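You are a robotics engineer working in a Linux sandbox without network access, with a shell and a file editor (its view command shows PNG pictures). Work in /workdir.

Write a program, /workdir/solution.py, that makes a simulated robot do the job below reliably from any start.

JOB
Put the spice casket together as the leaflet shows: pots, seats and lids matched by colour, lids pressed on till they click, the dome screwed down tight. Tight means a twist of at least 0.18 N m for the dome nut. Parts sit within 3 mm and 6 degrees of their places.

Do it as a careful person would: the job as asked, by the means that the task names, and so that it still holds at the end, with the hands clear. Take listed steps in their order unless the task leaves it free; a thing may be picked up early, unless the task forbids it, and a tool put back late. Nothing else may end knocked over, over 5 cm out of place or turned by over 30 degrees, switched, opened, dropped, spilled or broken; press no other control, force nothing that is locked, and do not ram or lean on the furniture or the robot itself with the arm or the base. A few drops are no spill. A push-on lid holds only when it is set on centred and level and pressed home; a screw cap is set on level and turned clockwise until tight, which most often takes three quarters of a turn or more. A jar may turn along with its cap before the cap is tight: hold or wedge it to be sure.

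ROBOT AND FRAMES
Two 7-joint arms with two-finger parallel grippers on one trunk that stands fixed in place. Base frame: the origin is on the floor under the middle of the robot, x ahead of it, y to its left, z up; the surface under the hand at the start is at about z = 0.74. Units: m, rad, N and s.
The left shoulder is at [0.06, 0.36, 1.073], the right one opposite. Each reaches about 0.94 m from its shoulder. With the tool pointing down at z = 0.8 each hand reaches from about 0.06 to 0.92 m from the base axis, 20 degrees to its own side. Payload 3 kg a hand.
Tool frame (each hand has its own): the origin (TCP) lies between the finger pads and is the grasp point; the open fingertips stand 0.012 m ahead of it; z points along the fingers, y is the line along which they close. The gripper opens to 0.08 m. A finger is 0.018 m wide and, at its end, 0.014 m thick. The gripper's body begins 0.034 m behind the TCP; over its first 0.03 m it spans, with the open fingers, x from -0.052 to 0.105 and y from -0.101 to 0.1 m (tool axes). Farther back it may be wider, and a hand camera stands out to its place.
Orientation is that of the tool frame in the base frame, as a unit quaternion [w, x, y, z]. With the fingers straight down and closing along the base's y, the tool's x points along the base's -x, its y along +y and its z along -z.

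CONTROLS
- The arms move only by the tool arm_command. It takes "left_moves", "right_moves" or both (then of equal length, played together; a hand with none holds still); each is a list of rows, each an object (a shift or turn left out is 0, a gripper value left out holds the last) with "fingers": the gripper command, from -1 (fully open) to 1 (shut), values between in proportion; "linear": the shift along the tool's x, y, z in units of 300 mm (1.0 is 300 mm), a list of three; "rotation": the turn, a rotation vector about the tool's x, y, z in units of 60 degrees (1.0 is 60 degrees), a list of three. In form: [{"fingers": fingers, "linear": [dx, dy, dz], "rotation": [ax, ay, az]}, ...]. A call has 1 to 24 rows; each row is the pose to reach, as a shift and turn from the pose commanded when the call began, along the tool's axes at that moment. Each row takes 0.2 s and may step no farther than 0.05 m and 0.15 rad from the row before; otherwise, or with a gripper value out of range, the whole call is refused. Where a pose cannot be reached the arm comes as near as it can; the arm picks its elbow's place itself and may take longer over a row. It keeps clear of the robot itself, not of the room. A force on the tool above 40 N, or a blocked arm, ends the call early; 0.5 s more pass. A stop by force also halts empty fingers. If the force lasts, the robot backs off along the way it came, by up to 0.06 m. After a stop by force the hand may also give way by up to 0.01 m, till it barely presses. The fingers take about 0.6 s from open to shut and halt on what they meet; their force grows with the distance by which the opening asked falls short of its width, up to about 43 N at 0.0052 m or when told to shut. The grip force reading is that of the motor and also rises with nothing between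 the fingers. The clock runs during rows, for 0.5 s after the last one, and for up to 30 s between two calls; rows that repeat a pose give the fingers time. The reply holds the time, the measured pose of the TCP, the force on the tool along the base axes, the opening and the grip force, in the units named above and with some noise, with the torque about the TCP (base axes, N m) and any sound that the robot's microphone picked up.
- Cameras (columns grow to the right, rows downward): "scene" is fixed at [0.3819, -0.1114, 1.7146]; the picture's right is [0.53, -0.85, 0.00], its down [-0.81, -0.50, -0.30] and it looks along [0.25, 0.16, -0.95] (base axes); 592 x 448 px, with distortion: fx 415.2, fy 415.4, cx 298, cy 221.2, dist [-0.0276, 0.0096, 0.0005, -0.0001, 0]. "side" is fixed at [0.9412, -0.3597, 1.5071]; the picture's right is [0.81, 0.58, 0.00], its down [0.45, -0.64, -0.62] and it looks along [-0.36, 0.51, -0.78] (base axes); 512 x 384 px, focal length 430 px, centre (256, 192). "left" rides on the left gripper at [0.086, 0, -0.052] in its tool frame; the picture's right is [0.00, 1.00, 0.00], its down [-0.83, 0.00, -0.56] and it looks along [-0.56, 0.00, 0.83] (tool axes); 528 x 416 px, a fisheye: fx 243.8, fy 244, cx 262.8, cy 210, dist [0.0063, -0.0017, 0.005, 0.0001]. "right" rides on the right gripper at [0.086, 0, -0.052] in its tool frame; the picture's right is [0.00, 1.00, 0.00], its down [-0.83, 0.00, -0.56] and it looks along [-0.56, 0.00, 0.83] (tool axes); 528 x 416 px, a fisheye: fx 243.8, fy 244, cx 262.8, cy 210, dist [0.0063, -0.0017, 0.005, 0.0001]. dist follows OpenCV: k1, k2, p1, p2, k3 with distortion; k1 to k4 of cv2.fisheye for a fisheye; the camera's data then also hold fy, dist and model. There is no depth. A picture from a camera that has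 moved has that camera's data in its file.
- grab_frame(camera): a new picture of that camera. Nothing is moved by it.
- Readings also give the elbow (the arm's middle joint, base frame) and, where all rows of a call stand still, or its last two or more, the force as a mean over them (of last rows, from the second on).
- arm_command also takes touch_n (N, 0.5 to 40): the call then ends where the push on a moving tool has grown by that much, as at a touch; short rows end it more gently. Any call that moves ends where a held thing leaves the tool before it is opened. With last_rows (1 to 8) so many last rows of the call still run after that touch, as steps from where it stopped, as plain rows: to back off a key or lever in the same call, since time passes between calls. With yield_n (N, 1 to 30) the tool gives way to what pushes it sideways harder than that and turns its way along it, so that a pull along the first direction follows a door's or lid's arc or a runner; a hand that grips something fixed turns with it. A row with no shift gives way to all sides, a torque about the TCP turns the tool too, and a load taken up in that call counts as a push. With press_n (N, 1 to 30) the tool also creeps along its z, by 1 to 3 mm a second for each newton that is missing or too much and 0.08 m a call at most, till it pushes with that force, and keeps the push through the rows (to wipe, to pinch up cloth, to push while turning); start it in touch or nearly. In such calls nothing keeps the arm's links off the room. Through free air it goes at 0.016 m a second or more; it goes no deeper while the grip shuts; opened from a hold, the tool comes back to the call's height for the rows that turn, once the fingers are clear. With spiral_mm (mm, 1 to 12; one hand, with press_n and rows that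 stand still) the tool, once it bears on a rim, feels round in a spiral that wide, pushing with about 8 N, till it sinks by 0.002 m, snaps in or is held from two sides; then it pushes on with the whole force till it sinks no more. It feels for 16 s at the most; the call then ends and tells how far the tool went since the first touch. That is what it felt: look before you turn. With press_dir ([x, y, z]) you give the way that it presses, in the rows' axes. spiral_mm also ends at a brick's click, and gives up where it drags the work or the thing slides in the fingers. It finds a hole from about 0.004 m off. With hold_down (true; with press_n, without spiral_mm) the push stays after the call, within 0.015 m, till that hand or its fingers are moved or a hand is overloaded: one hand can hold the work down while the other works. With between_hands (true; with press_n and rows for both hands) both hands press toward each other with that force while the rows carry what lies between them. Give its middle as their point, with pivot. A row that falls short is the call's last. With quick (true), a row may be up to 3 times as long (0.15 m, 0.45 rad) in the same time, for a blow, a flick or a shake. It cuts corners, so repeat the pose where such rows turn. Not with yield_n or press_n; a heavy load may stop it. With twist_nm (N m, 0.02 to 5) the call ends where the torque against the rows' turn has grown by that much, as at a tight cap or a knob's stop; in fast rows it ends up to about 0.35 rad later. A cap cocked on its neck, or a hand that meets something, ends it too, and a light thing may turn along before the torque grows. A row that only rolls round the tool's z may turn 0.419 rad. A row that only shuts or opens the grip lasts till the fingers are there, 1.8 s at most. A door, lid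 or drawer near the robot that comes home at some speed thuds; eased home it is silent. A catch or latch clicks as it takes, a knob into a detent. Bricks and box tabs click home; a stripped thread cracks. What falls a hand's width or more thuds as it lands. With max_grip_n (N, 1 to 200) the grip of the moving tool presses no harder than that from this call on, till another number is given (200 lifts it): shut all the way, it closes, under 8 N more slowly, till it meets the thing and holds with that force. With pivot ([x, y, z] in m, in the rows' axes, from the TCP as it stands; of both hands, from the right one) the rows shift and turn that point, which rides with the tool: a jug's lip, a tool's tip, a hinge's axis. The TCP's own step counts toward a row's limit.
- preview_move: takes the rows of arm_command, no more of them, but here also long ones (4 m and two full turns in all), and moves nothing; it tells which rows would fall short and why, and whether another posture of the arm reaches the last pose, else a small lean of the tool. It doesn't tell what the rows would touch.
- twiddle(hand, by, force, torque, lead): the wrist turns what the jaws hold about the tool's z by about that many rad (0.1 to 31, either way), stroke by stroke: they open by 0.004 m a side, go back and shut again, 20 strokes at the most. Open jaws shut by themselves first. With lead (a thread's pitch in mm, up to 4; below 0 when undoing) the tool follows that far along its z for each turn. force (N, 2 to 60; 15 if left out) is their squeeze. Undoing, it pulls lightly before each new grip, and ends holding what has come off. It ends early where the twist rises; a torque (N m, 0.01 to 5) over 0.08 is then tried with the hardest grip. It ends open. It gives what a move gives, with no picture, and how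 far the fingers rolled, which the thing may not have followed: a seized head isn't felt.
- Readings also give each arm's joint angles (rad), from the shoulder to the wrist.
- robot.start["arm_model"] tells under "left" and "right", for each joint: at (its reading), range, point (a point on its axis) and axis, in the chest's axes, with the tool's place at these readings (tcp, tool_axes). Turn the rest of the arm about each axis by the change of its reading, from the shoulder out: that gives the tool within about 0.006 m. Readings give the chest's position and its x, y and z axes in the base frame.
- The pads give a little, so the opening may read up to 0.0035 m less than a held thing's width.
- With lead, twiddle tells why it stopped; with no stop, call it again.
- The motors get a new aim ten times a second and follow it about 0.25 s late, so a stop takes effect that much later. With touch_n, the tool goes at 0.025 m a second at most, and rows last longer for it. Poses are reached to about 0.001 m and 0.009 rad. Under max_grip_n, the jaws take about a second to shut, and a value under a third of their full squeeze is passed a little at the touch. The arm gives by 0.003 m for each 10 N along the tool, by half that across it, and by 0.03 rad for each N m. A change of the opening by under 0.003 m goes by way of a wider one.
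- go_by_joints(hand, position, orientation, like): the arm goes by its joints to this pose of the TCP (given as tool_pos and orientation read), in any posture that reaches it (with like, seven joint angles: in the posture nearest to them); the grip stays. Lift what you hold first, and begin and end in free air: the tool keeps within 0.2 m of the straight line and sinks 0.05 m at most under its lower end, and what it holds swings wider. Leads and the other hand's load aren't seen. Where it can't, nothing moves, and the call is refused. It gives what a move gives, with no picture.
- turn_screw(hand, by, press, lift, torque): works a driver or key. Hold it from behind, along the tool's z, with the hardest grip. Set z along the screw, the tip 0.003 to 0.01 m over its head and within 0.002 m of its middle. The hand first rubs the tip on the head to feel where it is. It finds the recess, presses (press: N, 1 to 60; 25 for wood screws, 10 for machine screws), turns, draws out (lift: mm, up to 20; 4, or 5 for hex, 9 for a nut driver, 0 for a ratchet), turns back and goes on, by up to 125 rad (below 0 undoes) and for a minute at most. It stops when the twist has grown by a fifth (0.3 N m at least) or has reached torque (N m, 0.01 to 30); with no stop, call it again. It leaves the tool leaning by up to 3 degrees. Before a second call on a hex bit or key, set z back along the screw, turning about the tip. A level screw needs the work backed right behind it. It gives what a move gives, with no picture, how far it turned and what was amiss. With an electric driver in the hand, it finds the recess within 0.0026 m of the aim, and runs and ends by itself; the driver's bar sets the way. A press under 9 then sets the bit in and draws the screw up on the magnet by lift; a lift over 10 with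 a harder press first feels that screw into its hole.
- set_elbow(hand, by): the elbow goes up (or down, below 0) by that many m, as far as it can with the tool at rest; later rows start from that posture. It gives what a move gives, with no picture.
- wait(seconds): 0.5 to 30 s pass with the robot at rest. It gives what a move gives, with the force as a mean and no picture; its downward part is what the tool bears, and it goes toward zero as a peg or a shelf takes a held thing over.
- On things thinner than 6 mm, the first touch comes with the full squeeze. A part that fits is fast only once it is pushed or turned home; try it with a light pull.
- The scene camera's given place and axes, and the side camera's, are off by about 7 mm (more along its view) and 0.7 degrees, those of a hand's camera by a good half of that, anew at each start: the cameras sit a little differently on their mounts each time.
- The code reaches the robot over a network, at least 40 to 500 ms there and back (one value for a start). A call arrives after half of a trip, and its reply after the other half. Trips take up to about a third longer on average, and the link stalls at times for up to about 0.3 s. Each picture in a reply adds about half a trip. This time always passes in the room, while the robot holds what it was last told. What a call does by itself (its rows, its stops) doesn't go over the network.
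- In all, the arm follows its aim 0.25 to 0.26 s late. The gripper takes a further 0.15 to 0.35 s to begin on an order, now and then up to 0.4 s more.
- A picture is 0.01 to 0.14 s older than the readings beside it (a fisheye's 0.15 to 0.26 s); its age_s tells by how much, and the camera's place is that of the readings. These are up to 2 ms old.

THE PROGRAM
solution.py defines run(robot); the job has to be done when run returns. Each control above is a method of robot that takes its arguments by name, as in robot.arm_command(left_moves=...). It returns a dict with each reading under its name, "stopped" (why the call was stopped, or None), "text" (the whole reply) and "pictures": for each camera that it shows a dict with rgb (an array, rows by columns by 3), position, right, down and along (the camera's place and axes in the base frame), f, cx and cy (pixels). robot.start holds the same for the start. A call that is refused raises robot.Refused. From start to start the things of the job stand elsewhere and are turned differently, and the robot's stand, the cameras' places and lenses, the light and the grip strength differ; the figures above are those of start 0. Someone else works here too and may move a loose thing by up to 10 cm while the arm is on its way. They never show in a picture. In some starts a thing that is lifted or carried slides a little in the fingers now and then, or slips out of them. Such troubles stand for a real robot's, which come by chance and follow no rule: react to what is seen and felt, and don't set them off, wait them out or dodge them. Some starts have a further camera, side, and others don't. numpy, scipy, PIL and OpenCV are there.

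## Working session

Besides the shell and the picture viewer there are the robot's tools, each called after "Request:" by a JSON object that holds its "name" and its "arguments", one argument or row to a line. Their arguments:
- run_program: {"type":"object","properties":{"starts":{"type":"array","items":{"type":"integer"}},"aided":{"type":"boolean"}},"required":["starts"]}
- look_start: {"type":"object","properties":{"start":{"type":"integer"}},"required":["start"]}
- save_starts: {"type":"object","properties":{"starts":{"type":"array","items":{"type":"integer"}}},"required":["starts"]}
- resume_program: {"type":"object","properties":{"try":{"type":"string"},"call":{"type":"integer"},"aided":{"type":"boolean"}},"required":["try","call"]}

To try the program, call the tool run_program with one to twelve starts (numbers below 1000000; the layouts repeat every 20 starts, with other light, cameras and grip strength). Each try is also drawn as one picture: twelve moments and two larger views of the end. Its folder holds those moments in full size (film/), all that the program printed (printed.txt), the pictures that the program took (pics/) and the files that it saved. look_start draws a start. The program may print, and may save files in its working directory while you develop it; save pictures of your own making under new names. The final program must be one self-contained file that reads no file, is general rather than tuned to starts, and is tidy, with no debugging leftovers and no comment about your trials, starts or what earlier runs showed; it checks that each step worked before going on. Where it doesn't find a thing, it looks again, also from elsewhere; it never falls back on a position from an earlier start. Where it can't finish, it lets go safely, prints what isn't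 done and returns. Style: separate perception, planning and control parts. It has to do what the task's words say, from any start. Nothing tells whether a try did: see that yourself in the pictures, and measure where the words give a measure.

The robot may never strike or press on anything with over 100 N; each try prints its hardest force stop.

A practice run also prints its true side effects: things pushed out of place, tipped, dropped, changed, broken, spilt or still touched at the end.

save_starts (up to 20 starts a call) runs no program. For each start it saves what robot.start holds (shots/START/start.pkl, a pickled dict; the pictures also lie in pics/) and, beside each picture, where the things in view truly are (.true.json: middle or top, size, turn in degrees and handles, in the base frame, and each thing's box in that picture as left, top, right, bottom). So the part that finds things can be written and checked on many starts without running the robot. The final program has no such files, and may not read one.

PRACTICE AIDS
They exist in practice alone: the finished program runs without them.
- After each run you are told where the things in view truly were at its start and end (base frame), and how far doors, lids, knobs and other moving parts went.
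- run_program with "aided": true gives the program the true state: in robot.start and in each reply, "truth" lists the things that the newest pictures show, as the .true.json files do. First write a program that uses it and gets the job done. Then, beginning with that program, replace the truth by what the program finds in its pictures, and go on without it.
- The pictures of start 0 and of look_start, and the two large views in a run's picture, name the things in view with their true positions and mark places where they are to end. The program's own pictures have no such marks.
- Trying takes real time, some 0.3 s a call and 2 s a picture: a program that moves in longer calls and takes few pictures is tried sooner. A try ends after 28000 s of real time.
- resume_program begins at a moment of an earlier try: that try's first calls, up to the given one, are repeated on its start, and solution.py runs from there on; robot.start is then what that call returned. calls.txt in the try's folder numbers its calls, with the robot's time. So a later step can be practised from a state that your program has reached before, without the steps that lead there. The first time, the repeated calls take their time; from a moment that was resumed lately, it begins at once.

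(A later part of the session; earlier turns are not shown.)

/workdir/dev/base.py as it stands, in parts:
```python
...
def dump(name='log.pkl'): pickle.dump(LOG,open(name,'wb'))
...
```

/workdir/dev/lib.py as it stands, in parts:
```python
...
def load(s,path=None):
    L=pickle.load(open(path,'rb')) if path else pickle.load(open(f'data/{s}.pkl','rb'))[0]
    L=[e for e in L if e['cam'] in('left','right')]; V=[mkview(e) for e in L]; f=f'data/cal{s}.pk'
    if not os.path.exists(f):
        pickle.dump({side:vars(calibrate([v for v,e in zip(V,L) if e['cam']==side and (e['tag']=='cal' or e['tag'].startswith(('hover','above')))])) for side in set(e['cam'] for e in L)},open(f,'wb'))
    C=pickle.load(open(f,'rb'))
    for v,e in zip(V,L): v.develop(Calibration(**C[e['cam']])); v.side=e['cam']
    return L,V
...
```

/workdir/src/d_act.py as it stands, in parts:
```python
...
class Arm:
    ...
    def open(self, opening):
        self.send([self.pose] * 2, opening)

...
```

Request:
{"name": "run_program", "arguments": {
  "starts": [40,53,51,47],
  "aided": true
}}

```text
start 40: the program ran to its end; ended at 559 s after 339 calls; force stops 0; side effects: none; picture: runs/012_start40/film.png
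truly, at the start (base frame, m): casket dish middle [0.682, 0.192, 0.807], turned -90.0 degrees; red spice pot middle [0.762, 0.057, 0.771], turned -90.0 degrees; green spice pot middle [0.533, -0.064, 0.759], turned -45.0 degrees; blue spice pot middle [0.538, 0.097, 0.759], turned -157.0 degrees; white spice pot middle [0.762, -0.019, 0.771], turned -90.0 degrees; engraved dome middle [0.683, 0.379, 0.796], turned -90.0 degrees; red pot lid middle [0.602, -0.019, 0.763], turned -90.0 degrees; green pot lid middle [0.682, 0.057, 0.763], turned -90.0 degrees; blue pot lid middle [0.787, -0.124, 0.763], turned 96.0 degrees; white pot lid middle [0.682, -0.019, 0.763], turned -90.0 degrees; dome nut middle [0.713, -0.18, 0.755], turned -70.0 degrees; tumbler middle [0.575, -0.182, 0.769], turned -90.0 degrees; tumbler middle [0.575, -0.263, 0.769], turned -90.0 degrees; tumbler middle [0.575, -0.344, 0.769], turned -90.0 degrees; tumbler middle [0.656, -0.182, 0.769], turned -90.0 degrees; tumbler middle [0.656, -0.263, 0.769], turned -90.0 degrees
truly, at the end (base frame, m): casket dish middle [0.683, 0.192, 0.807], turned -90.0 degrees; red spice pot middle [0.71, 0.164, 0.776], turned 172.0 degrees; green spice pot middle [0.71, 0.221, 0.776], turned 8.0 degrees; blue spice pot middle [0.578, 0.203, 0.774], turned 80.0 degrees; white spice pot middle [0.655, 0.163, 0.776], turned -46.0 degrees; engraved dome middle [0.683, 0.379, 0.796], turned -90.0 degrees; red pot lid middle [0.602, -0.019, 0.763], turned -90.0 degrees; green pot lid middle [0.682, 0.057, 0.763], turned -90.0 degrees; blue pot lid middle [0.787, -0.124, 0.763], turned 96.0 degrees; white pot lid middle [0.682, -0.019, 0.763], turned -90.0 degrees; dome nut middle [0.713, -0.18, 0.755], turned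 -70.0 degrees; brown carton left bottom flap middle [0.388, -0.49, 0.748], turned to 0.0 degrees (shut 90.0, open 0.0); brown carton left wall middle [0.465, -0.49, 0.748], turned to 2.0 degrees (shut 90.0, open 0.0); brown carton front bottom flap middle [0.384, -0.52, 0.742], turned to 0.0 degrees (shut 90.0, open 0.0); brown carton middle [0.465, -0.52, 0.742], turned -90.0 degrees; brown carton left top flap middle [0.543, -0.49, 0.748], turned to 0.0 degrees (shut 90.0, open 0.0)
truly, parts that move: brown carton left bottom flap turns from 90 (shut) to 0 (open) degrees: 0 at the start, 0 to 0 on the way, 0 at the end; brown carton left wall turns from 90 (shut) to 0 (open) degrees: 2 at the start, 2 to 2 on the way, 2 at the end; brown carton front bottom flap turns from 90 (shut) to 0 (open) degrees: 0 at the start, 0 to 0 on the way, 0 at the end; brown carton left top flap turns from 90 (shut) to 0 (open) degrees: 0 at the start, 0 to 0 on the way, 0 at the end
222 trouble: the blue pot cannot be put in with this grip
270 trouble: the blue pot cannot be put in with this grip
305 trouble: the blue pot cannot be put in with this grip
336 trouble: the left arm was stopped: stopped in row 6 (left hand): the held thing left the tool; the commanded pose is now the measured one
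369 trouble: out of reach: blue pot
373 trouble: out of reach: blue pot
377 trouble: out of reach: blue pot
380 trouble: out of reach: blue pot
384 trouble: out of reach: blue pot
388 trouble: out of reach: blue pot
392 trouble: out of reach: blue pot
396 trouble: out of reach: blue pot
400 trouble: out of reach: blue pot
404 trouble: out of reach: blue pot
408 trouble: out of reach: blue pot
412 trouble: out of reach: blue pot
415 trouble: out of reach: blue pot
419 trouble: out of reach: blue pot
423 trouble: out of reach: blue pot
427 trouble: out of reach: blue pot
431 trouble: out of reach: blue pot
435 trouble: out of reach: blue pot
439 trouble: out of reach: blue pot
443 trouble: out of reach: blue pot
447 trouble: out of reach: blue pot
450 trouble: out of reach: blue pot
454 trouble: out of reach: blue pot
458 trouble: out of reach: blue pot
461 trouble: out of reach: blue pot
465 trouble: out of reach: blue pot
469 trouble: out of reach: blue pot
472 trouble: out of reach: blue pot
477 trouble: out of reach: blue pot
481 trouble: out of reach: blue pot
485 trouble: out of reach: blue pot
488 trouble: out of reach: blue pot
493 trouble: out of reach: blue pot
497 trouble: out of reach: blue pot
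500 trouble: out of reach: blue pot
504 trouble: out of reach: blue pot
508 trouble: out of reach: blue pot
512 trouble: out of reach: blue pot
515 trouble: out of reach: blue pot
520 trouble: out of reach: blue pot
524 trouble: out of reach: blue pot
528 trouble: out of reach: blue pot
532 trouble: out of reach: blue pot
536 trouble: out of reach: blue pot
539 trouble: out of reach: blue pot
543 trouble: out of reach: blue pot
547 trouble: out of reach: blue pot
551 trouble: out of reach: blue pot
fitted 3 clock 559.4 cpu 236

start 53: the program ran to its end; ended at 5274 s after 3786 calls; force stops 0; side effects: none; picture: runs/012_start53/film.png
truly, at the start (base frame, m): casket dish middle [0.62, 0.155, 0.807], turned -90.0 degrees; red spice pot middle [0.7, 0.02, 0.771], turned -90.0 degrees; green spice pot middle [0.507, -0.16, 0.771], turned 19.0 degrees; blue spice pot middle [0.474, -0.04, 0.759], turned -58.0 degrees; white spice pot middle [0.7, -0.056, 0.771], turned -90.0 degrees; engraved dome middle [0.62, 0.342, 0.796], turned -90.0 degrees; red pot lid middle [0.54, -0.056, 0.763], turned -90.0 degrees; green pot lid middle [0.62, 0.02, 0.763], turned -90.0 degrees; blue pot lid middle [0.654, -0.155, 0.763], turned -40.0 degrees; white pot lid middle [0.62, -0.056, 0.763], turned -90.0 degrees; dome nut middle [0.754, -0.133, 0.755], turned -95.0 degrees; tumbler middle [0.606, -0.232, 0.769], turned -90.0 degrees; tumbler middle [0.606, -0.313, 0.769], turned -90.0 degrees; tumbler middle [0.525, -0.232, 0.769], turned -90.0 degrees; tumbler middle [0.525, -0.313, 0.769], turned -90.0 degrees; tumbler middle [0.606, -0.394, 0.769], turned -90.0 degrees
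truly, at the end (base frame, m): casket dish middle [0.62, 0.155, 0.807], turned -90.0 degrees; red spice pot middle [0.648, 0.127, 0.776], turned -120.0 degrees; green spice pot middle [0.648, 0.183, 0.776], turned 94.0 degrees; blue spice pot middle [0.592, 0.183, 0.776], turned 32.0 degrees; white spice pot middle [0.592, 0.127, 0.776], turned 82.0 degrees; engraved dome middle [0.62, 0.342, 0.796], turned -90.0 degrees; red pot lid middle [0.54, -0.056, 0.763], turned -90.0 degrees; green pot lid middle [0.62, 0.02, 0.763], turned -90.0 degrees; blue pot lid middle [0.654, -0.155, 0.763], turned -40.0 degrees; white pot lid middle [0.62, -0.056, 0.763], turned -90.0 degrees; dome nut middle [0.754, -0.133, 0.755], turned -95.0 degrees; brown carton left wall middle [0.415, -0.54, 0.748], turned to 2.0 degrees (shut 90.0, open 0.0); brown carton left bottom flap middle [0.338, -0.54, 0.748], turned to 0.0 degrees (shut 90.0, open 0.0); brown carton middle [0.415, -0.57, 0.742], turned -90.0 degrees; brown carton left top flap middle [0.493, -0.54, 0.748], turned to 0.0 degrees (shut 90.0, open 0.0); brown carton front bottom flap middle [0.334, -0.57, 0.742], turned to 0.0 degrees (shut 90.0, open 0.0)
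truly, parts that move: brown carton left wall turns from 90 (shut) to 0 (open) degrees: 2 at the start, 2 to 2 on the way, 2 at the end; brown carton left bottom flap turns from 90 (shut) to 0 (open) degrees: 0 at the start, 0 to 0 on the way, 0 at the end; brown carton left top flap turns from 90 (shut) to 0 (open) degrees: 0 at the start, 0 to 0 on the way, 0 at the end; brown carton front bottom flap turns from 90 (shut) to 0 (open) degrees: 0 at the start, 0 to 0 on the way, 0 at the end
166 trouble: the blue pot cannot be put in with this grip
222 trouble: the blue pot cannot be put in with this grip
271 trouble: the blue pot cannot be put in with this grip
332 trouble: the blue pot is not in its place
425 trouble: not found: blue pot
519 trouble: not found: blue pot
615 trouble: not found: blue pot
707 trouble: not found: blue pot
953 trouble: not found: blue pot
1044 trouble: not found: blue pot
1136 trouble: not found: blue pot
1233 trouble: not found: blue pot
1324 trouble: not found: blue pot
1421 trouble: not found: blue pot
1513 trouble: not found: blue pot
1608 trouble: not found: blue pot
1704 trouble: not found: blue pot
1798 trouble: not found: blue pot
1888 trouble: not found: blue pot
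1983 trouble: not found: blue pot
2079 trouble: not found: blue pot
2172 trouble: not found: blue pot
2261 trouble: not found: blue pot
2351 trouble: not found: blue pot
2444 trouble: not found: blue pot
2534 trouble: not found: blue pot
2627 trouble: not found: blue pot
2720 trouble: not found: blue pot
2806 trouble: not found: blue pot
2899 trouble: not found: blue pot
2985 trouble: not found: blue pot
3077 trouble: not found: blue pot
3164 trouble: not found: blue pot
3253 trouble: not found: blue pot
3343 trouble: not found: blue pot
3433 trouble: not found: blue pot
3523 trouble: not found: blue pot
3619 trouble: not found: blue pot
3707 trouble: not found: blue pot
3798 trouble: not found: blue pot
3887 trouble: not found: blue pot
3976 trouble: not found: blue pot
4068 trouble: not found: blue pot
4157 trouble: not found: blue pot
4247 trouble: not found: blue pot
4342 trouble: not found: blue pot
4437 trouble: not found: blue pot
4531 trouble: not found: blue pot
4620 trouble: not found: blue pot
4711 trouble: not found: blue pot
4798 trouble: not found: blue pot
4893 trouble: not found: blue pot
4984 trouble: not found: blue pot
5076 trouble: not found: blue pot
5166 trouble: not found: blue pot
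5262 trouble: not found: blue pot
fitted 3 clock 5273.6 cpu 1478

start 51: the program ran to its end; ended at 1018 s after 540 calls; force stops 0; side effects: none; picture: runs/012_start51/film.png
truly, at the start (base frame, m): casket dish middle [0.565, 0.105, 0.803], turned 167.0 degrees; red spice pot middle [0.8, -0.03, 0.771], turned -90.0 degrees; green spice pot middle [0.561, -0.22, 0.759], turned 104.0 degrees; blue spice pot middle [0.64, -0.03, 0.771], turned -90.0 degrees; white spice pot middle [0.8, -0.106, 0.771], turned -90.0 degrees; engraved dome middle [0.72, 0.292, 0.796], turned -90.0 degrees; red pot lid middle [0.568, -0.15, 0.751], turned 173.0 degrees; green pot lid middle [0.734, -0.01, 0.763], turned -17.0 degrees; blue pot lid middle [0.825, -0.23, 0.759], turned -76.0 degrees; white pot lid middle [0.727, -0.146, 0.763], turned -78.0 degrees; dome nut middle [0.564, -0.091, 0.755], turned 99.0 degrees; tumbler middle [0.625, -0.363, 0.769], turned -90.0 degrees; tumbler middle [0.625, -0.282, 0.769], turned -90.0 degrees; tumbler middle [0.625, -0.444, 0.769], turned -90.0 degrees; blue work board middle [0.72, 0.08, 0.746], turned -90.0 degrees; tumbler middle [0.706, -0.363, 0.769], turned -90.0 degrees
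truly, at the end (base frame, m): casket dish middle [0.521, 0.105, 0.795], turned -145.0 degrees; red spice pot middle [0.514, 0.066, 0.764], turned -26.0 degrees; green spice pot middle [0.56, 0.099, 0.764], turned 102.0 degrees; blue spice pot middle [0.527, 0.145, 0.764], turned 162.0 degrees; white spice pot middle [0.481, 0.112, 0.764], turned 58.0 degrees; engraved dome middle [0.521, 0.106, 0.795], turned -38.0 degrees; red pot lid middle [0.514, 0.066, 0.789], turned 42.0 degrees; green pot lid middle [0.56, 0.099, 0.789], turned -33.0 degrees; blue pot lid middle [0.527, 0.145, 0.789], turned -49.0 degrees; white pot lid middle [0.481, 0.112, 0.789], turned 39.0 degrees; dome nut middle [0.521, 0.105, 0.855], turned 137.0 degrees; brown carton left bottom flap middle [0.438, -0.59, 0.748], turned to 0.0 degrees (shut 90.0, open 0.0); brown carton front bottom flap middle [0.434, -0.62, 0.742], turned to 0.0 degrees (shut 90.0, open 0.0); brown carton left wall middle [0.515, -0.59, 0.748], turned to 2.0 degrees (shut 90.0, open 0.0); brown carton middle [0.515, -0.62, 0.742], turned -90.0 degrees; tumbler middle [0.625, -0.444, 0.769], turned -90.0 degrees
truly, parts that move: brown carton left bottom flap turns from 90 (shut) to 0 (open) degrees: 0 at the start, 0 to 0 on the way, 0 at the end; brown carton front bottom flap turns from 90 (shut) to 0 (open) degrees: 0 at the start, 0 to 0 on the way, 0 at the end; brown carton left wall turns from 90 (shut) to 0 (open) degrees: 2 at the start, 2 to 2 on the way, 2 at the end
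335 trouble: the white pot cannot be put in with this grip
fitted 10 clock 1017.9 cpu 123

start 47: the program ran to its end; ended at 737 s after 519 calls; force stops 0; side effects: none; picture: runs/012_start47/film.png
truly, at the start (base frame, m): casket dish middle [0.72, 0.255, 0.807], turned -90.0 degrees; red spice pot middle [0.8, 0.12, 0.771], turned -90.0 degrees; green spice pot middle [0.675, -0.06, 0.771], turned 14.0 degrees; blue spice pot middle [0.586, 0.184, 0.766], turned 174.0 degrees; white spice pot middle [0.8, 0.044, 0.771], turned -90.0 degrees; engraved dome middle [0.72, 0.442, 0.796], turned -90.0 degrees; red pot lid middle [0.556, 0.063, 0.751], turned 43.0 degrees; green pot lid middle [0.72, 0.12, 0.763], turned -90.0 degrees; blue pot lid middle [0.8, -0.032, 0.763], turned -90.0 degrees; white pot lid middle [0.732, 0.032, 0.763], turned -155.0 degrees; dome nut middle [0.808, -0.089, 0.755], turned -6.0 degrees; blue work board middle [0.72, 0.23, 0.746], turned -90.0 degrees; tumbler middle [0.625, -0.213, 0.769], turned -90.0 degrees; tumbler middle [0.625, -0.294, 0.769], turned -90.0 degrees; tumbler middle [0.625, -0.132, 0.769], turned -90.0 degrees; tumbler middle [0.706, -0.213, 0.769], turned -90.0 degrees
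truly, at the end (base frame, m): casket dish middle [0.718, 0.251, 0.807], turned -79.0 degrees; red spice pot middle [0.751, 0.228, 0.776], turned 36.0 degrees; green spice pot middle [0.741, 0.284, 0.776], turned 175.0 degrees; blue spice pot middle [0.686, 0.274, 0.776], turned -10.0 degrees; white spice pot middle [0.696, 0.218, 0.776], turned -27.0 degrees; engraved dome middle [0.719, 0.252, 0.807], turned -74.0 degrees; red pot lid middle [0.751, 0.228, 0.801], turned 7.0 degrees; green pot lid middle [0.741, 0.284, 0.801], turned -79.0 degrees; blue pot lid middle [0.686, 0.274, 0.801], turned -120.0 degrees; white pot lid middle [0.696, 0.218, 0.801], turned 84.0 degrees; dome nut middle [0.718, 0.251, 0.87], turned -168.0 degrees; brown carton left bottom flap middle [0.438, -0.44, 0.748], turned to 0.0 degrees (shut 90.0, open 0.0); brown carton front bottom flap middle [0.434, -0.47, 0.742], turned to 0.0 degrees (shut 90.0, open 0.0); brown carton back bottom flap middle [0.434, -0.61, 0.751], turned to 0.0 degrees (shut 90.0, open 0.0); brown carton left wall middle [0.515, -0.44, 0.748], turned to 2.0 degrees (shut 90.0, open 0.0); brown carton middle [0.515, -0.47, 0.742], turned -90.0 degrees
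truly, parts that move: brown carton left bottom flap turns from 90 (shut) to 0 (open) degrees: 0 at the start, 0 to 0 on the way, 0 at the end; brown carton front bottom flap turns from 90 (shut) to 0 (open) degrees: 0 at the start, 0 to 0 on the way, 0 at the end; brown carton back bottom flap turns from 90 (shut) to 0 (open) degrees: 0 at the start, 0 to 0 on the way, 0 at the end; brown carton left wall turns from 90 (shut) to 0 (open) degrees: 2 at the start, 2 to 2 on the way, 2 at the end
325 trouble: the left arm was stopped: stopped in row 10 (left hand): the held thing left the tool; the commanded pose is now the measured one
425 trouble: the left arm was stopped: stopped in row 8 (left hand): the held thing left the tool; the commanded pose is now the measured one
fitted 10 clock 737.1 cpu 115
```

```bash
cd /workdir; du -sh runs/012*; rm -rf runs/012_start53/pics; grep -v "^ *[0-9.]*   #" runs/012_start53/log.txt | head -75 | cut -c1-210
```

```text
88M	runs/012_start40
62M	runs/012_start47
61M	runs/012_start51
842M	runs/012_start53
  73.6 SEE dish [619.9 155.1 807. ] tilt 0.0 sup 0.91 | err [-0.1  0.1  0. ] true tilt 0 (#72)
  73.6 SEE dome [619.7 342.1 796.5] tilt 0.0 sup 0.81 | err [-0.3  0.1  0.5] true tilt 0 (#72)
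  73.6 SEE red pot [700.6  20.6 771. ] tilt 0.0 sup 0.82 | err [0.6 0.6 0. ] true tilt 0 (#72)
  73.6 SEE green pot [ 507.7 -160.2  771. ] tilt 0.0 sup 0.76 | err [ 0.7 -0.2  0. ] true tilt 0 (#72)
  73.6 SEE blue pot [474.7 -39.8 759. ] tilt 0.0 sup 0.65 | err [0.7 0.2 0. ] true tilt 0 (#72)
  73.6 SEE white pot [700.5 -55.3 771. ] tilt 0.0 sup 0.74 | err [0.5 0.7 0. ] true tilt 0 (#72)
  73.6 SEE red lid [540.6 -56.  763.5] tilt 0.0 sup 0.79 | err [0.6 0.  0.5] true tilt 0 (#72)
  73.6 SEE green lid [620.8  20.5 763.5] tilt 0.0 sup 0.82 | err [0.8 0.5 0.5] true tilt 0 (#72)
  73.6 SEE blue lid [ 654.8 -155.2  763.5] tilt 0.0 sup 0.71 | err [ 0.8 -0.2  0.5] true tilt 0 (#72)
  73.6 SEE white lid [620.4 -55.5 763.5] tilt 0.0 sup 0.67 | err [0.4 0.5 0.5] true tilt 0 (#72)
  73.6 SEE nut [ 754.7 -132.9  755. ] tilt 0.0 sup 0.84 | err [0.7 0.1 0. ] true tilt 0 (#72)
  73.6 TAKE white pot right cost 1.9 direct True z [ -0.  -0. -10.] cpu 40
 107.8 SEE white pot [700.6 -55.  771. ] tilt 0.0 sup 0.64 | err [0.6 1.  0. ] true tilt 0 (#76)
 122.8 GRIP white pot [592.4 127.9 896.8] tilt 1.2 sup 0.88 | err [-0.6 -0.1 -0.2] true tilt 0 (#85) moved [0.7 0.1 0.1] [ 0.  1. -0.] foot [ 1.   0.1 34.6] pitch -1.1
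 122.8 SEE dish [620.1 155.2 807. ] tilt 0.0 sup 0.86 | err [ 0.1  0.2 -0. ] true tilt 0 (#85)
 129.9 HEIGHT 0.3
 134.6 SEE dish [620.1 155.4 807. ] tilt 0.0 sup 0.93 | err [ 0.1  0.4 -0. ] true tilt 0 (#97)
 134.6 FITTED white pot [591.8 127.  776. ] tilt 0.0 sup 0.80 | err [-0.2  0.  -0. ] true tilt 0 (#97) off home [-0.  -0.1 -0. ]
 134.6 PRINT white pot: in place
 134.6 TAKE blue pot right cost 2.1 direct True z [  0.  -0. -10.] cpu 51
 134.6 TAKE blue pot right cost 2.1 direct True z [  0.  -0. -10.] cpu 59
 154.4 SEE blue pot [474.1 -39.5 759. ] tilt 0.0 sup 0.70 | err [0.1 0.5 0. ] true tilt 0 (#102)
 166.1 GRIP blue pot [589.2 185.9 896.1] tilt 0.9 sup 0.84 | err [-0.8  1.9 -0.9] true tilt 0 (#111) moved [-2.  -0.1  0.7] [-0.1  0.8  0. ] foot [-2.  -0.1 35.2] pitch -0.9
 166.1 SEE dish [620.2 155.7 807. ] tilt 0.0 sup 0.77 | err [0.2 0.7 0. ] true tilt 0 (#111)
 166.1 PRINT trouble: the blue pot cannot be put in with this grip
 166.1 ASIDE
 170.7 GRIP blue pot [440.1 211.1 783.4] tilt 0.1 sup 0.79 | err [-0.9  1.1 -0.6] true tilt 1 (#115) moved [ 0.1 -0.1  0.4] [ 0.1  0.1 -0. ] foot [-1.8 -0.2 35.5] pitch -1.0
 181.8 SEE blue pot [441.5 211.8 759. ] tilt 0.0 sup 0.81 | err [0.5 0.8 0. ] true tilt 0 (#126)
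 181.8 TAKE blue pot right cost 2.1 direct True z [ -0.   0. -10.] cpu 70
 196.0 SEE blue pot [442.5 211.  759. ] tilt 0.0 sup 0.85 | err [ 1.5 -0.   0. ] true tilt 0 (#130)
 212.1 GRIP blue pot [595.9 186.5 897.4] tilt 0.9 sup 0.87 | err [-1.1  1.5 -0.6] true tilt 0 (#141) moved [-0.4 -0.2  0.7] [-0.1  0.8  0. ] foot [ 0.  -0.2 34. ] pitch -1.1
 212.1 SEE dish [620.2 155.5 807. ] tilt 0.0 sup 0.73 | err [0.2 0.5 0. ] true tilt 0 (#141)
 217.6 HEIGHT 5.3
 221.5 GRIP blue pot [593.2 182.6 897.7] tilt 0.2 sup 0.80 | err [-0.8  1.6 -1.3] true tilt 1 (#151) moved [-0.4  0.1  0.5] [-0.1  0.1  0. ] foot [-0.3 -0.1 34.5] pitch -1.1
 221.5 SEE dish [620.2 155.5 807. ] tilt 0.0 sup 0.75 | err [0.2 0.5 0. ] true tilt 0 (#151)
 221.5 PRINT trouble: the blue pot cannot be put in with this grip
 221.5 ASIDE
 226.0 GRIP blue pot [439.2 211.5 785.4] tilt 0.2 sup 0.81 | err [-0.8  1.5 -0.6] true tilt 1 (#155) moved [ 0.  -0.1 -0.5] [ 0.1  0.  -0. ] foot [-0.2 -0.2 34. ] pitch -1.2
 236.3 SEE blue pot [441.5 210.6 759. ] tilt 0.0 sup 0.77 | err [-0.5  0.6  0. ] true tilt 0 (#165)
 236.3 TAKE blue pot right cost 2.1 direct True z [  0.   0. -10.] cpu 82
 246.3 SEE blue pot [441.5 210.6 759. ] tilt 0.0 sup 0.73 | err [-0.5  0.6  0. ] true tilt 0 (#169)
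 258.8 GRIP blue pot [597.4 188.7 896.3] tilt 0.8 sup 0.86 | err [-0.6  1.7 -0.7] true tilt 0 (#180) moved [-1.3 -0.5  0.5] [-0.1  0.9  0. ] foot [-0.5 -0.5 34.5] pitch -0.8
 258.8 SEE dish [620.5 155.6 807. ] tilt 0.0 sup 0.76 | err [0.5 0.6 0. ] true tilt 0 (#180)
 267.3 HEIGHT 6.1
 271.2 GRIP blue pot [593.5 184.3 897.2] tilt 0.1 sup 0.82 | err [-0.5  1.3 -0.8] true tilt 1 (#193) moved [-0.3  0.1  0.2] [-0. -0.  0.] foot [-0.8 -0.4 34.7] pitch -0.7
 271.2 SEE dish [620.4 155.6 807. ] tilt 0.0 sup 0.76 | err [0.4 0.6 0. ] true tilt 0 (#193)
 271.2 PRINT trouble: the blue pot cannot be put in with this grip
 271.2 ASIDE
 275.5 GRIP blue pot [440.4 211.8 784.6] tilt 0.1 sup 0.81 | err [-0.6  1.8 -1.4] true tilt 1 (#197) moved [0.  0.3 0.1] [ 0.  0. -0.] foot [-0.8 -0.1 34.8] pitch -0.8
 283.4 SEE blue pot [440.9 211.1 759. ] tilt 0.0 sup 0.77 | err [-0.1  1.1  0. ] true tilt 0 (#205)
 283.4 TAKE blue pot right cost 2.1 direct True z [  0.   0. -10.] cpu 93
 293.5 SEE blue pot [440.9 211.  759. ] tilt 0.0 sup 0.75 | err [-0.1  1.   0. ] true tilt 0 (#209)
 306.0 GRIP blue pot [595.  188.1 897.7] tilt 0.9 sup 0.81 | err [-1.   1.1 -1.3] true tilt 0 (#220) moved [-1.3 -0.3  0.9] [-0.   0.8 -0. ] foot [-0.8 -0.2 34. ] pitch -0.5
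 306.0 SEE dish [620.3 155.5 807. ] tilt 0.0 sup 0.79 | err [0.3 0.5 0. ] true tilt 0 (#220)
 314.8 HEIGHT 4.2
 318.8 GRIP blue pot [596.3 187.4 897.1] tilt 0.6 sup 0.84 | err [-0.7  1.4 -0.9] true tilt 0 (#233) moved [-0.  -0.  -0.1] [ 0.1  0.2 -0. ] foot [-0.7 -0.3 33.9] pitch -0.7
 318.8 SEE dish [620.3 155.6 807. ] tilt 0.0 sup 0.77 | err [0.3 0.6 0. ] true tilt 0 (#233)
 327.8 HEIGHT -1.0
 332.5 SEE dish [620.1 155.6 807. ] tilt 0.0 sup 0.71 | err [0.1 0.6 0. ] true tilt 0 (#247)
 332.5 FITTED blue pot [592.3 183.3 776. ] tilt 0.0 sup 0.27 | err [0.3 0.3 0. ] true tilt 0 (#247) off home [ 0.5 -0.6 -0. ]
 332.5 PRINT trouble: the blue pot is not in its place
 334.1 MISSING ['blue pot']
 346.2 MISSING ['blue pot']
 355.1 MISSING ['blue pot']
 364.8 MISSING ['blue pot']
 386.0 MISSING ['blue pot']
 395.2 MISSING ['blue pot']
 408.5 MISSING ['blue pot']
 425.1 MISSING ['blue pot']
 425.1 PRINT trouble: not found: blue pot
 431.8 MISSING ['blue pot']
 444.1 MISSING ['blue pot']
 453.9 MISSING ['blue pot']
 467.2 MISSING ['blue pot']
 488.9 MISSING ['blue pot']
```

```bash
cd /workdir && awk '$1>154 && $1<168 || $1>212 && $1<222 || $1>258 && $1<268|| $1>306 && $1<333' runs/012_start53/log.txt | grep "#" | grep -v "SEE\|GRIP" | cut -c1-260; python - <<'E'
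import pickle
L=pickle.load(open('/workdir/runs/012_start53/log.pkl','rb')); pickle.dump(L[:60],open('/workdir/runs/012_start53/log.pkl','wb'))
E
```

```text
 154.4   #102 picture 20
 156.0   #103 r 3r [-0.1 -0.2 29.6] [0 0 0]  -> [474.7 -39.4 799.6] F [-0.1, 0.2, 0.1] Tz 0.02 w 56.3 0.1 q [ 0.6 -0.6  0.5 -2. ] 
 157.0   #104 r 2r [-0.6  0.1 -1.2] [0 0 0]  -> [473.3 -39.9 800.9] F [0.1, -0.2, 1.3] Tz 0.01 w 56.3 0.0 q [ 0.6 -0.6  0.5 -2.1] 
 157.9   #105 r 2r [ 0.8 -0.4  0.1] [0 0 0]  -> [474.1 -39.4 800.9] F [0.1, 0.2, -0.2] Tz -0.01 w 56.3 0.0 q [ 0.6 -0.6  0.5 -2. ] 
 159.7   #106 r 6r [ 0.1  0.  26.1] [0 0 0] {'touch_n': 5.0} -> [474.6 -39.5 775.5] F [-0.3, -0.2, 0.8] Tz -0.01 w 56.3 0.1 q [ 0.6 -0.7  0.5 -2. ] 
 161.6   #107 r 2r [0. 0. 0.] [0 0 0] {'max_grip_n': 25.0} -> [474.4 -39.5 775.3] F [-0.2, 1.1, -0.1] Tz 0.04 w 43.5 22.4 q [ 0.6 -0.7  0.5 -2. ] 
 165.1   #109 r 10r [ 116.2 -223.5 -138.3] [ 0  0 45]  -> [590.8 184.4 913.5] F [0.3, 0.0, -0.7] Tz 0.0 w 43.5 21.9 q [ 0.5 -0.5  1.2 -1.4] 
 166.1   #111 picture 21
 212.1   #141 picture 25
 214.3   #143 r 3r [ 0.4  4.6 94.4] [ 0 -1 -8]  -> [592.  183.  820.4] F [-0.1, 0.1, -0.2] Tz -0.05 w 43.5 21.7 q [ 0.5 -0.4  1.  -1.4] 
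 215.2   #144 r 2r [ 0.3 -0.2 17.6] [0 0 0]  -> [592.1 183.  801.1] F [0.0, 0.2, -1.0] Tz -0.01 w 43.5 21.5 q [ 0.4 -0.4  1.  -1.4] 
 216.2   #145 r 2r [-0.1 -0.2 -1.7] [0 0 0]  -> [592.2 183.3 803.3] F [-0.6, -0.2, -1.2] Tz 0.0 w 43.5 21.8 q [ 0.4 -0.4  1.  -1.4] 
 217.6   #146 r 7r [ 0.3 -0.  19. ] [0 0 0] {'touch_n': 4.0} -> [592.9 183.9 797.1] F [-1.2, -0.9, -0.1] Tz 0.02 w 43.5 22.5 q [ 0.4 -0.4  1.  -1.4] 
 218.6   #147 r 2r [ -0.5   0.  -27. ] [0 0 0]  -> [592.8 183.4 823.9] F [-0.5, 0.5, -0.8] Tz 0.03 w 43.5 22.4 q [ 0.5 -0.4  1.  -1.4] 
 220.5   #149 r 3r [  0.6   0.9 -89.7] [0 0 0]  -> [593.8 181.7 914.3] F [0.3, 0.1, -1.6] Tz 0.01 w 43.5 21.8 q [ 0.5 -0.4  1.1 -1.4] 
 221.5   #151 picture 26
 258.8   #180 picture 30
 261.0   #182 r 3r [ 1.   6.5 93.4] [ 0 -1 -7]  -> [591.8 182.8 819.6] F [-0.9, -0.3, -0.6] Tz 0.0 w 43.4 22.1 q [ 0.4 -0.4  1.  -1.4] 
 261.9   #183 r 2r [ 0.7 -0.4 16.3] [0 0 0]  -> [592.5 182.4 802.4] F [0.2, 0.7, 0.3] Tz -0.02 w 43.4 22.3 q [ 0.4 -0.4  1.  -1.4] 
 262.9   #184 r 2r [-0.3 -0.4 -0.9] [0 0 0]  -> [593.  183.7 803.1] F [-0.3, 0.2, -0.6] Tz 0.01 w 43.4 22.2 q [ 0.4 -0.4  1.  -1.4] 
 263.9   #185 r 2r [ 0.3  0.9 -0.2] [0 0 0]  -> [592.7 182.7 804.1] F [-0.4, 0.9, -0.6] Tz 0.02 w 43.4 21.7 q [ 0.4 -0.4  1.  -1.4] 
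 264.9   #186 r 2r [-0.2  0.   0.8] [0 0 0]  -> [592.  183.6 802.9] F [-0.1, -0.6, -1.2] Tz 0.0 w 43.4 22.0 q [ 0.4 -0.4  1.  -1.4] 
 265.8   #187 r 2r [ 0.9  0.1 -0.4] [0 0 0]  -> [592.8 182.3 803.6] F [0.0, -0.5, 0.0] Tz -0.01 w 43.4 21.7 q [ 0.4 -0.4  1.  -1.4] 
 267.3   #188 r 7r [ 0.2  0.1 19. ] [0 0 0] {'touch_n': 4.0} -> [593.1 182.8 798.4] F [-0.7, -0.5, -0.7] Tz -0.04 w 43.4 22.3 q [ 0.4 -0.4  1.  -1.4] 
 308.3   #222 r 3r [ 1.1  5.3 94.8] [ 0 -1  0]  -> [592.9 182.9 818.2] F [0.2, -0.4, -0.5] Tz -0.01 w 43.1 22.1 q [ 0.4 -0.4  1.  -1.3] 
 309.3   #223 r 2r [-0.   0.2 15.4] [1 0 0]  -> [592.8 182.2 802.3] F [0.2, 0.3, -0.7] Tz 0.01 w 43.1 22.0 q [ 0.4 -0.4  1.  -1.2] 
 310.3   #224 r 2r [-0.7 -0.1 -0.5] [0 0 0]  -> [591.8 183.3 803.3] F [0.1, 0.3, -0.4] Tz -0.03 w 43.1 22.2 q [ 0.4 -0.4  1.  -1.3] 
 311.3   #225 r 2r [ 0.8 -0.2  0.5] [0 0 0]  -> [592.7 183.6 802.4] F [0.1, -0.2, 0.0] Tz -0.02 w 43.1 22.5 q [ 0.4 -0.4  1.  -1.3] 
 312.2   #226 r 2r [ 0.5  0.7 -0.4] [0 0 0]  -> [592.3 182.1 803.2] F [0.1, 0.8, -0.7] Tz 0.03 w 43.1 21.8 q [ 0.4 -0.4  1.  -1.2] 
 313.2   #227 r 2r [-0.5 -0.6  0.4] [0 0 0]  -> [592.5 183.6 802.9] F [0.2, -0.2, -0.2] Tz 0.03 w 43.1 21.2 q [ 0.4 -0.4  1.  -1.3] 
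 314.8   #228 r 7r [ 0.2 -0.  19. ] [0 0 0] {'touch_n': 4.0} -> [592.7 183.7 796. ] F [-0.6, -0.2, -0.1] Tz 0.0 w 43.1 22.0 q [ 0.4 -0.4  1.  -1.3] 
 315.9   #229 r 2r [ -0.3   0.  -27. ] [0 0 0]  -> [592.3 183.3 823.1] F [-0.4, -0.8, -1.1] Tz 0.04 w 43.1 21.5 q [ 0.4 -0.4  1.  -1.3] 
 317.7   #231 r 3r [ -0.6  -4.8 -90.1] [0 0 0]  -> [596.2 186.5 912.7] F [-0.3, 0.0, -0.8] Tz 0.02 w 43.1 22.3 q [ 0.4 -0.4  1.2 -1.3] 
 318.8   #233 picture 36
 321.0   #235 r 3r [ 0.5  5.2 94.2] [ 0 -1 -7]  -> [593.6 182.6 820. ] F [0.9, 0.0, -0.2] Tz -0.02 w 43.1 22.4 q [ 0.4 -0.4  1.  -1.4] 
 322.0   #236 r 2r [-0.6  0.4 17.3] [0 0 0]  -> [591.2 183.  801.4] F [1.0, 0.0, 0.3] Tz -0.02 w 43.1 22.1 q [ 0.4 -0.4  1.  -1.4] 
 322.9   #237 r 2r [ 1.1 -1.  -1.4] [0 0 0]  -> [593.2 183.3 802.3] F [-0.3, -0.4, -1.4] Tz 0.01 w 43.1 21.8 q [ 0.4 -0.4  1.  -1.4] 
 323.9   #238 r 2r [-0.1  0.6 -0.5] [0 0 0]  -> [593.1 183.2 803.1] F [-0.7, 0.2, -0.7] Tz -0.01 w 43.1 22.3 q [ 0.4 -0.4  1.  -1.4] 
 324.9   #239 r 2r [-0.1  0.5  0.3] [0 0 0]  -> [592.3 182.7 803.1] F [0.3, 0.6, -0.6] Tz 0.0 w 43.1 21.8 q [ 0.4 -0.4  1.  -1.4] 
 325.9   #240 r 2r [ 0.2 -0.4  0.3] [0 0 0]  -> [592.2 182.8 803. ] F [0.1, -0.1, -1.2] Tz -0.01 w 43.1 21.7 q [ 0.4 -0.4  1.  -1.4] 
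 327.8   #241 r 7r [ 0.3 -0.  19. ] [0 0 0] {'touch_n': 4.0} -> [592.  183.2 790.8] F [-0.5, 0.9, -0.6] Tz 0.01 w 43.1 22.1 q [ 0.4 -0.4  1.  -1.4] 
 329.1   #242 r 2r [0. 0. 0.] [0 0 0]  -> [592.4 182.9 790.7] F [-0.6, 0.4, -0.4] Tz 0.0 w 56.0 0.0 q [ 0.4 -0.4  1.  -1.4] 
 330.1   #243 r 2r [ -0.1   0.1 -30. ] [0 0 0]  -> [593.  183.1 820.3] F [0.2, -1.3, 0.0] Tz -0.02 w 56.0 0.1 q [ 0.4 -0.4  1.  -1.4] 
 331.4   #245 r 3r [  0.4   0.4 -93. ] [0 0 0]  -> [593.5 180.9 913.3] F [0.5, 0.0, -0.7] Tz -0.01 w 56.0 0.1 q [ 0.5 -0.4  1.1 -1.4] 
 332.5   #247 picture 37
 332.5 FITTED blue pot [592.3 183.3 776. ] tilt 0.0 sup 0.27 | err [0.3 0.3 0. ] true tilt 0 (#247) off home [ 0.5 -0.6 -0. ]
```

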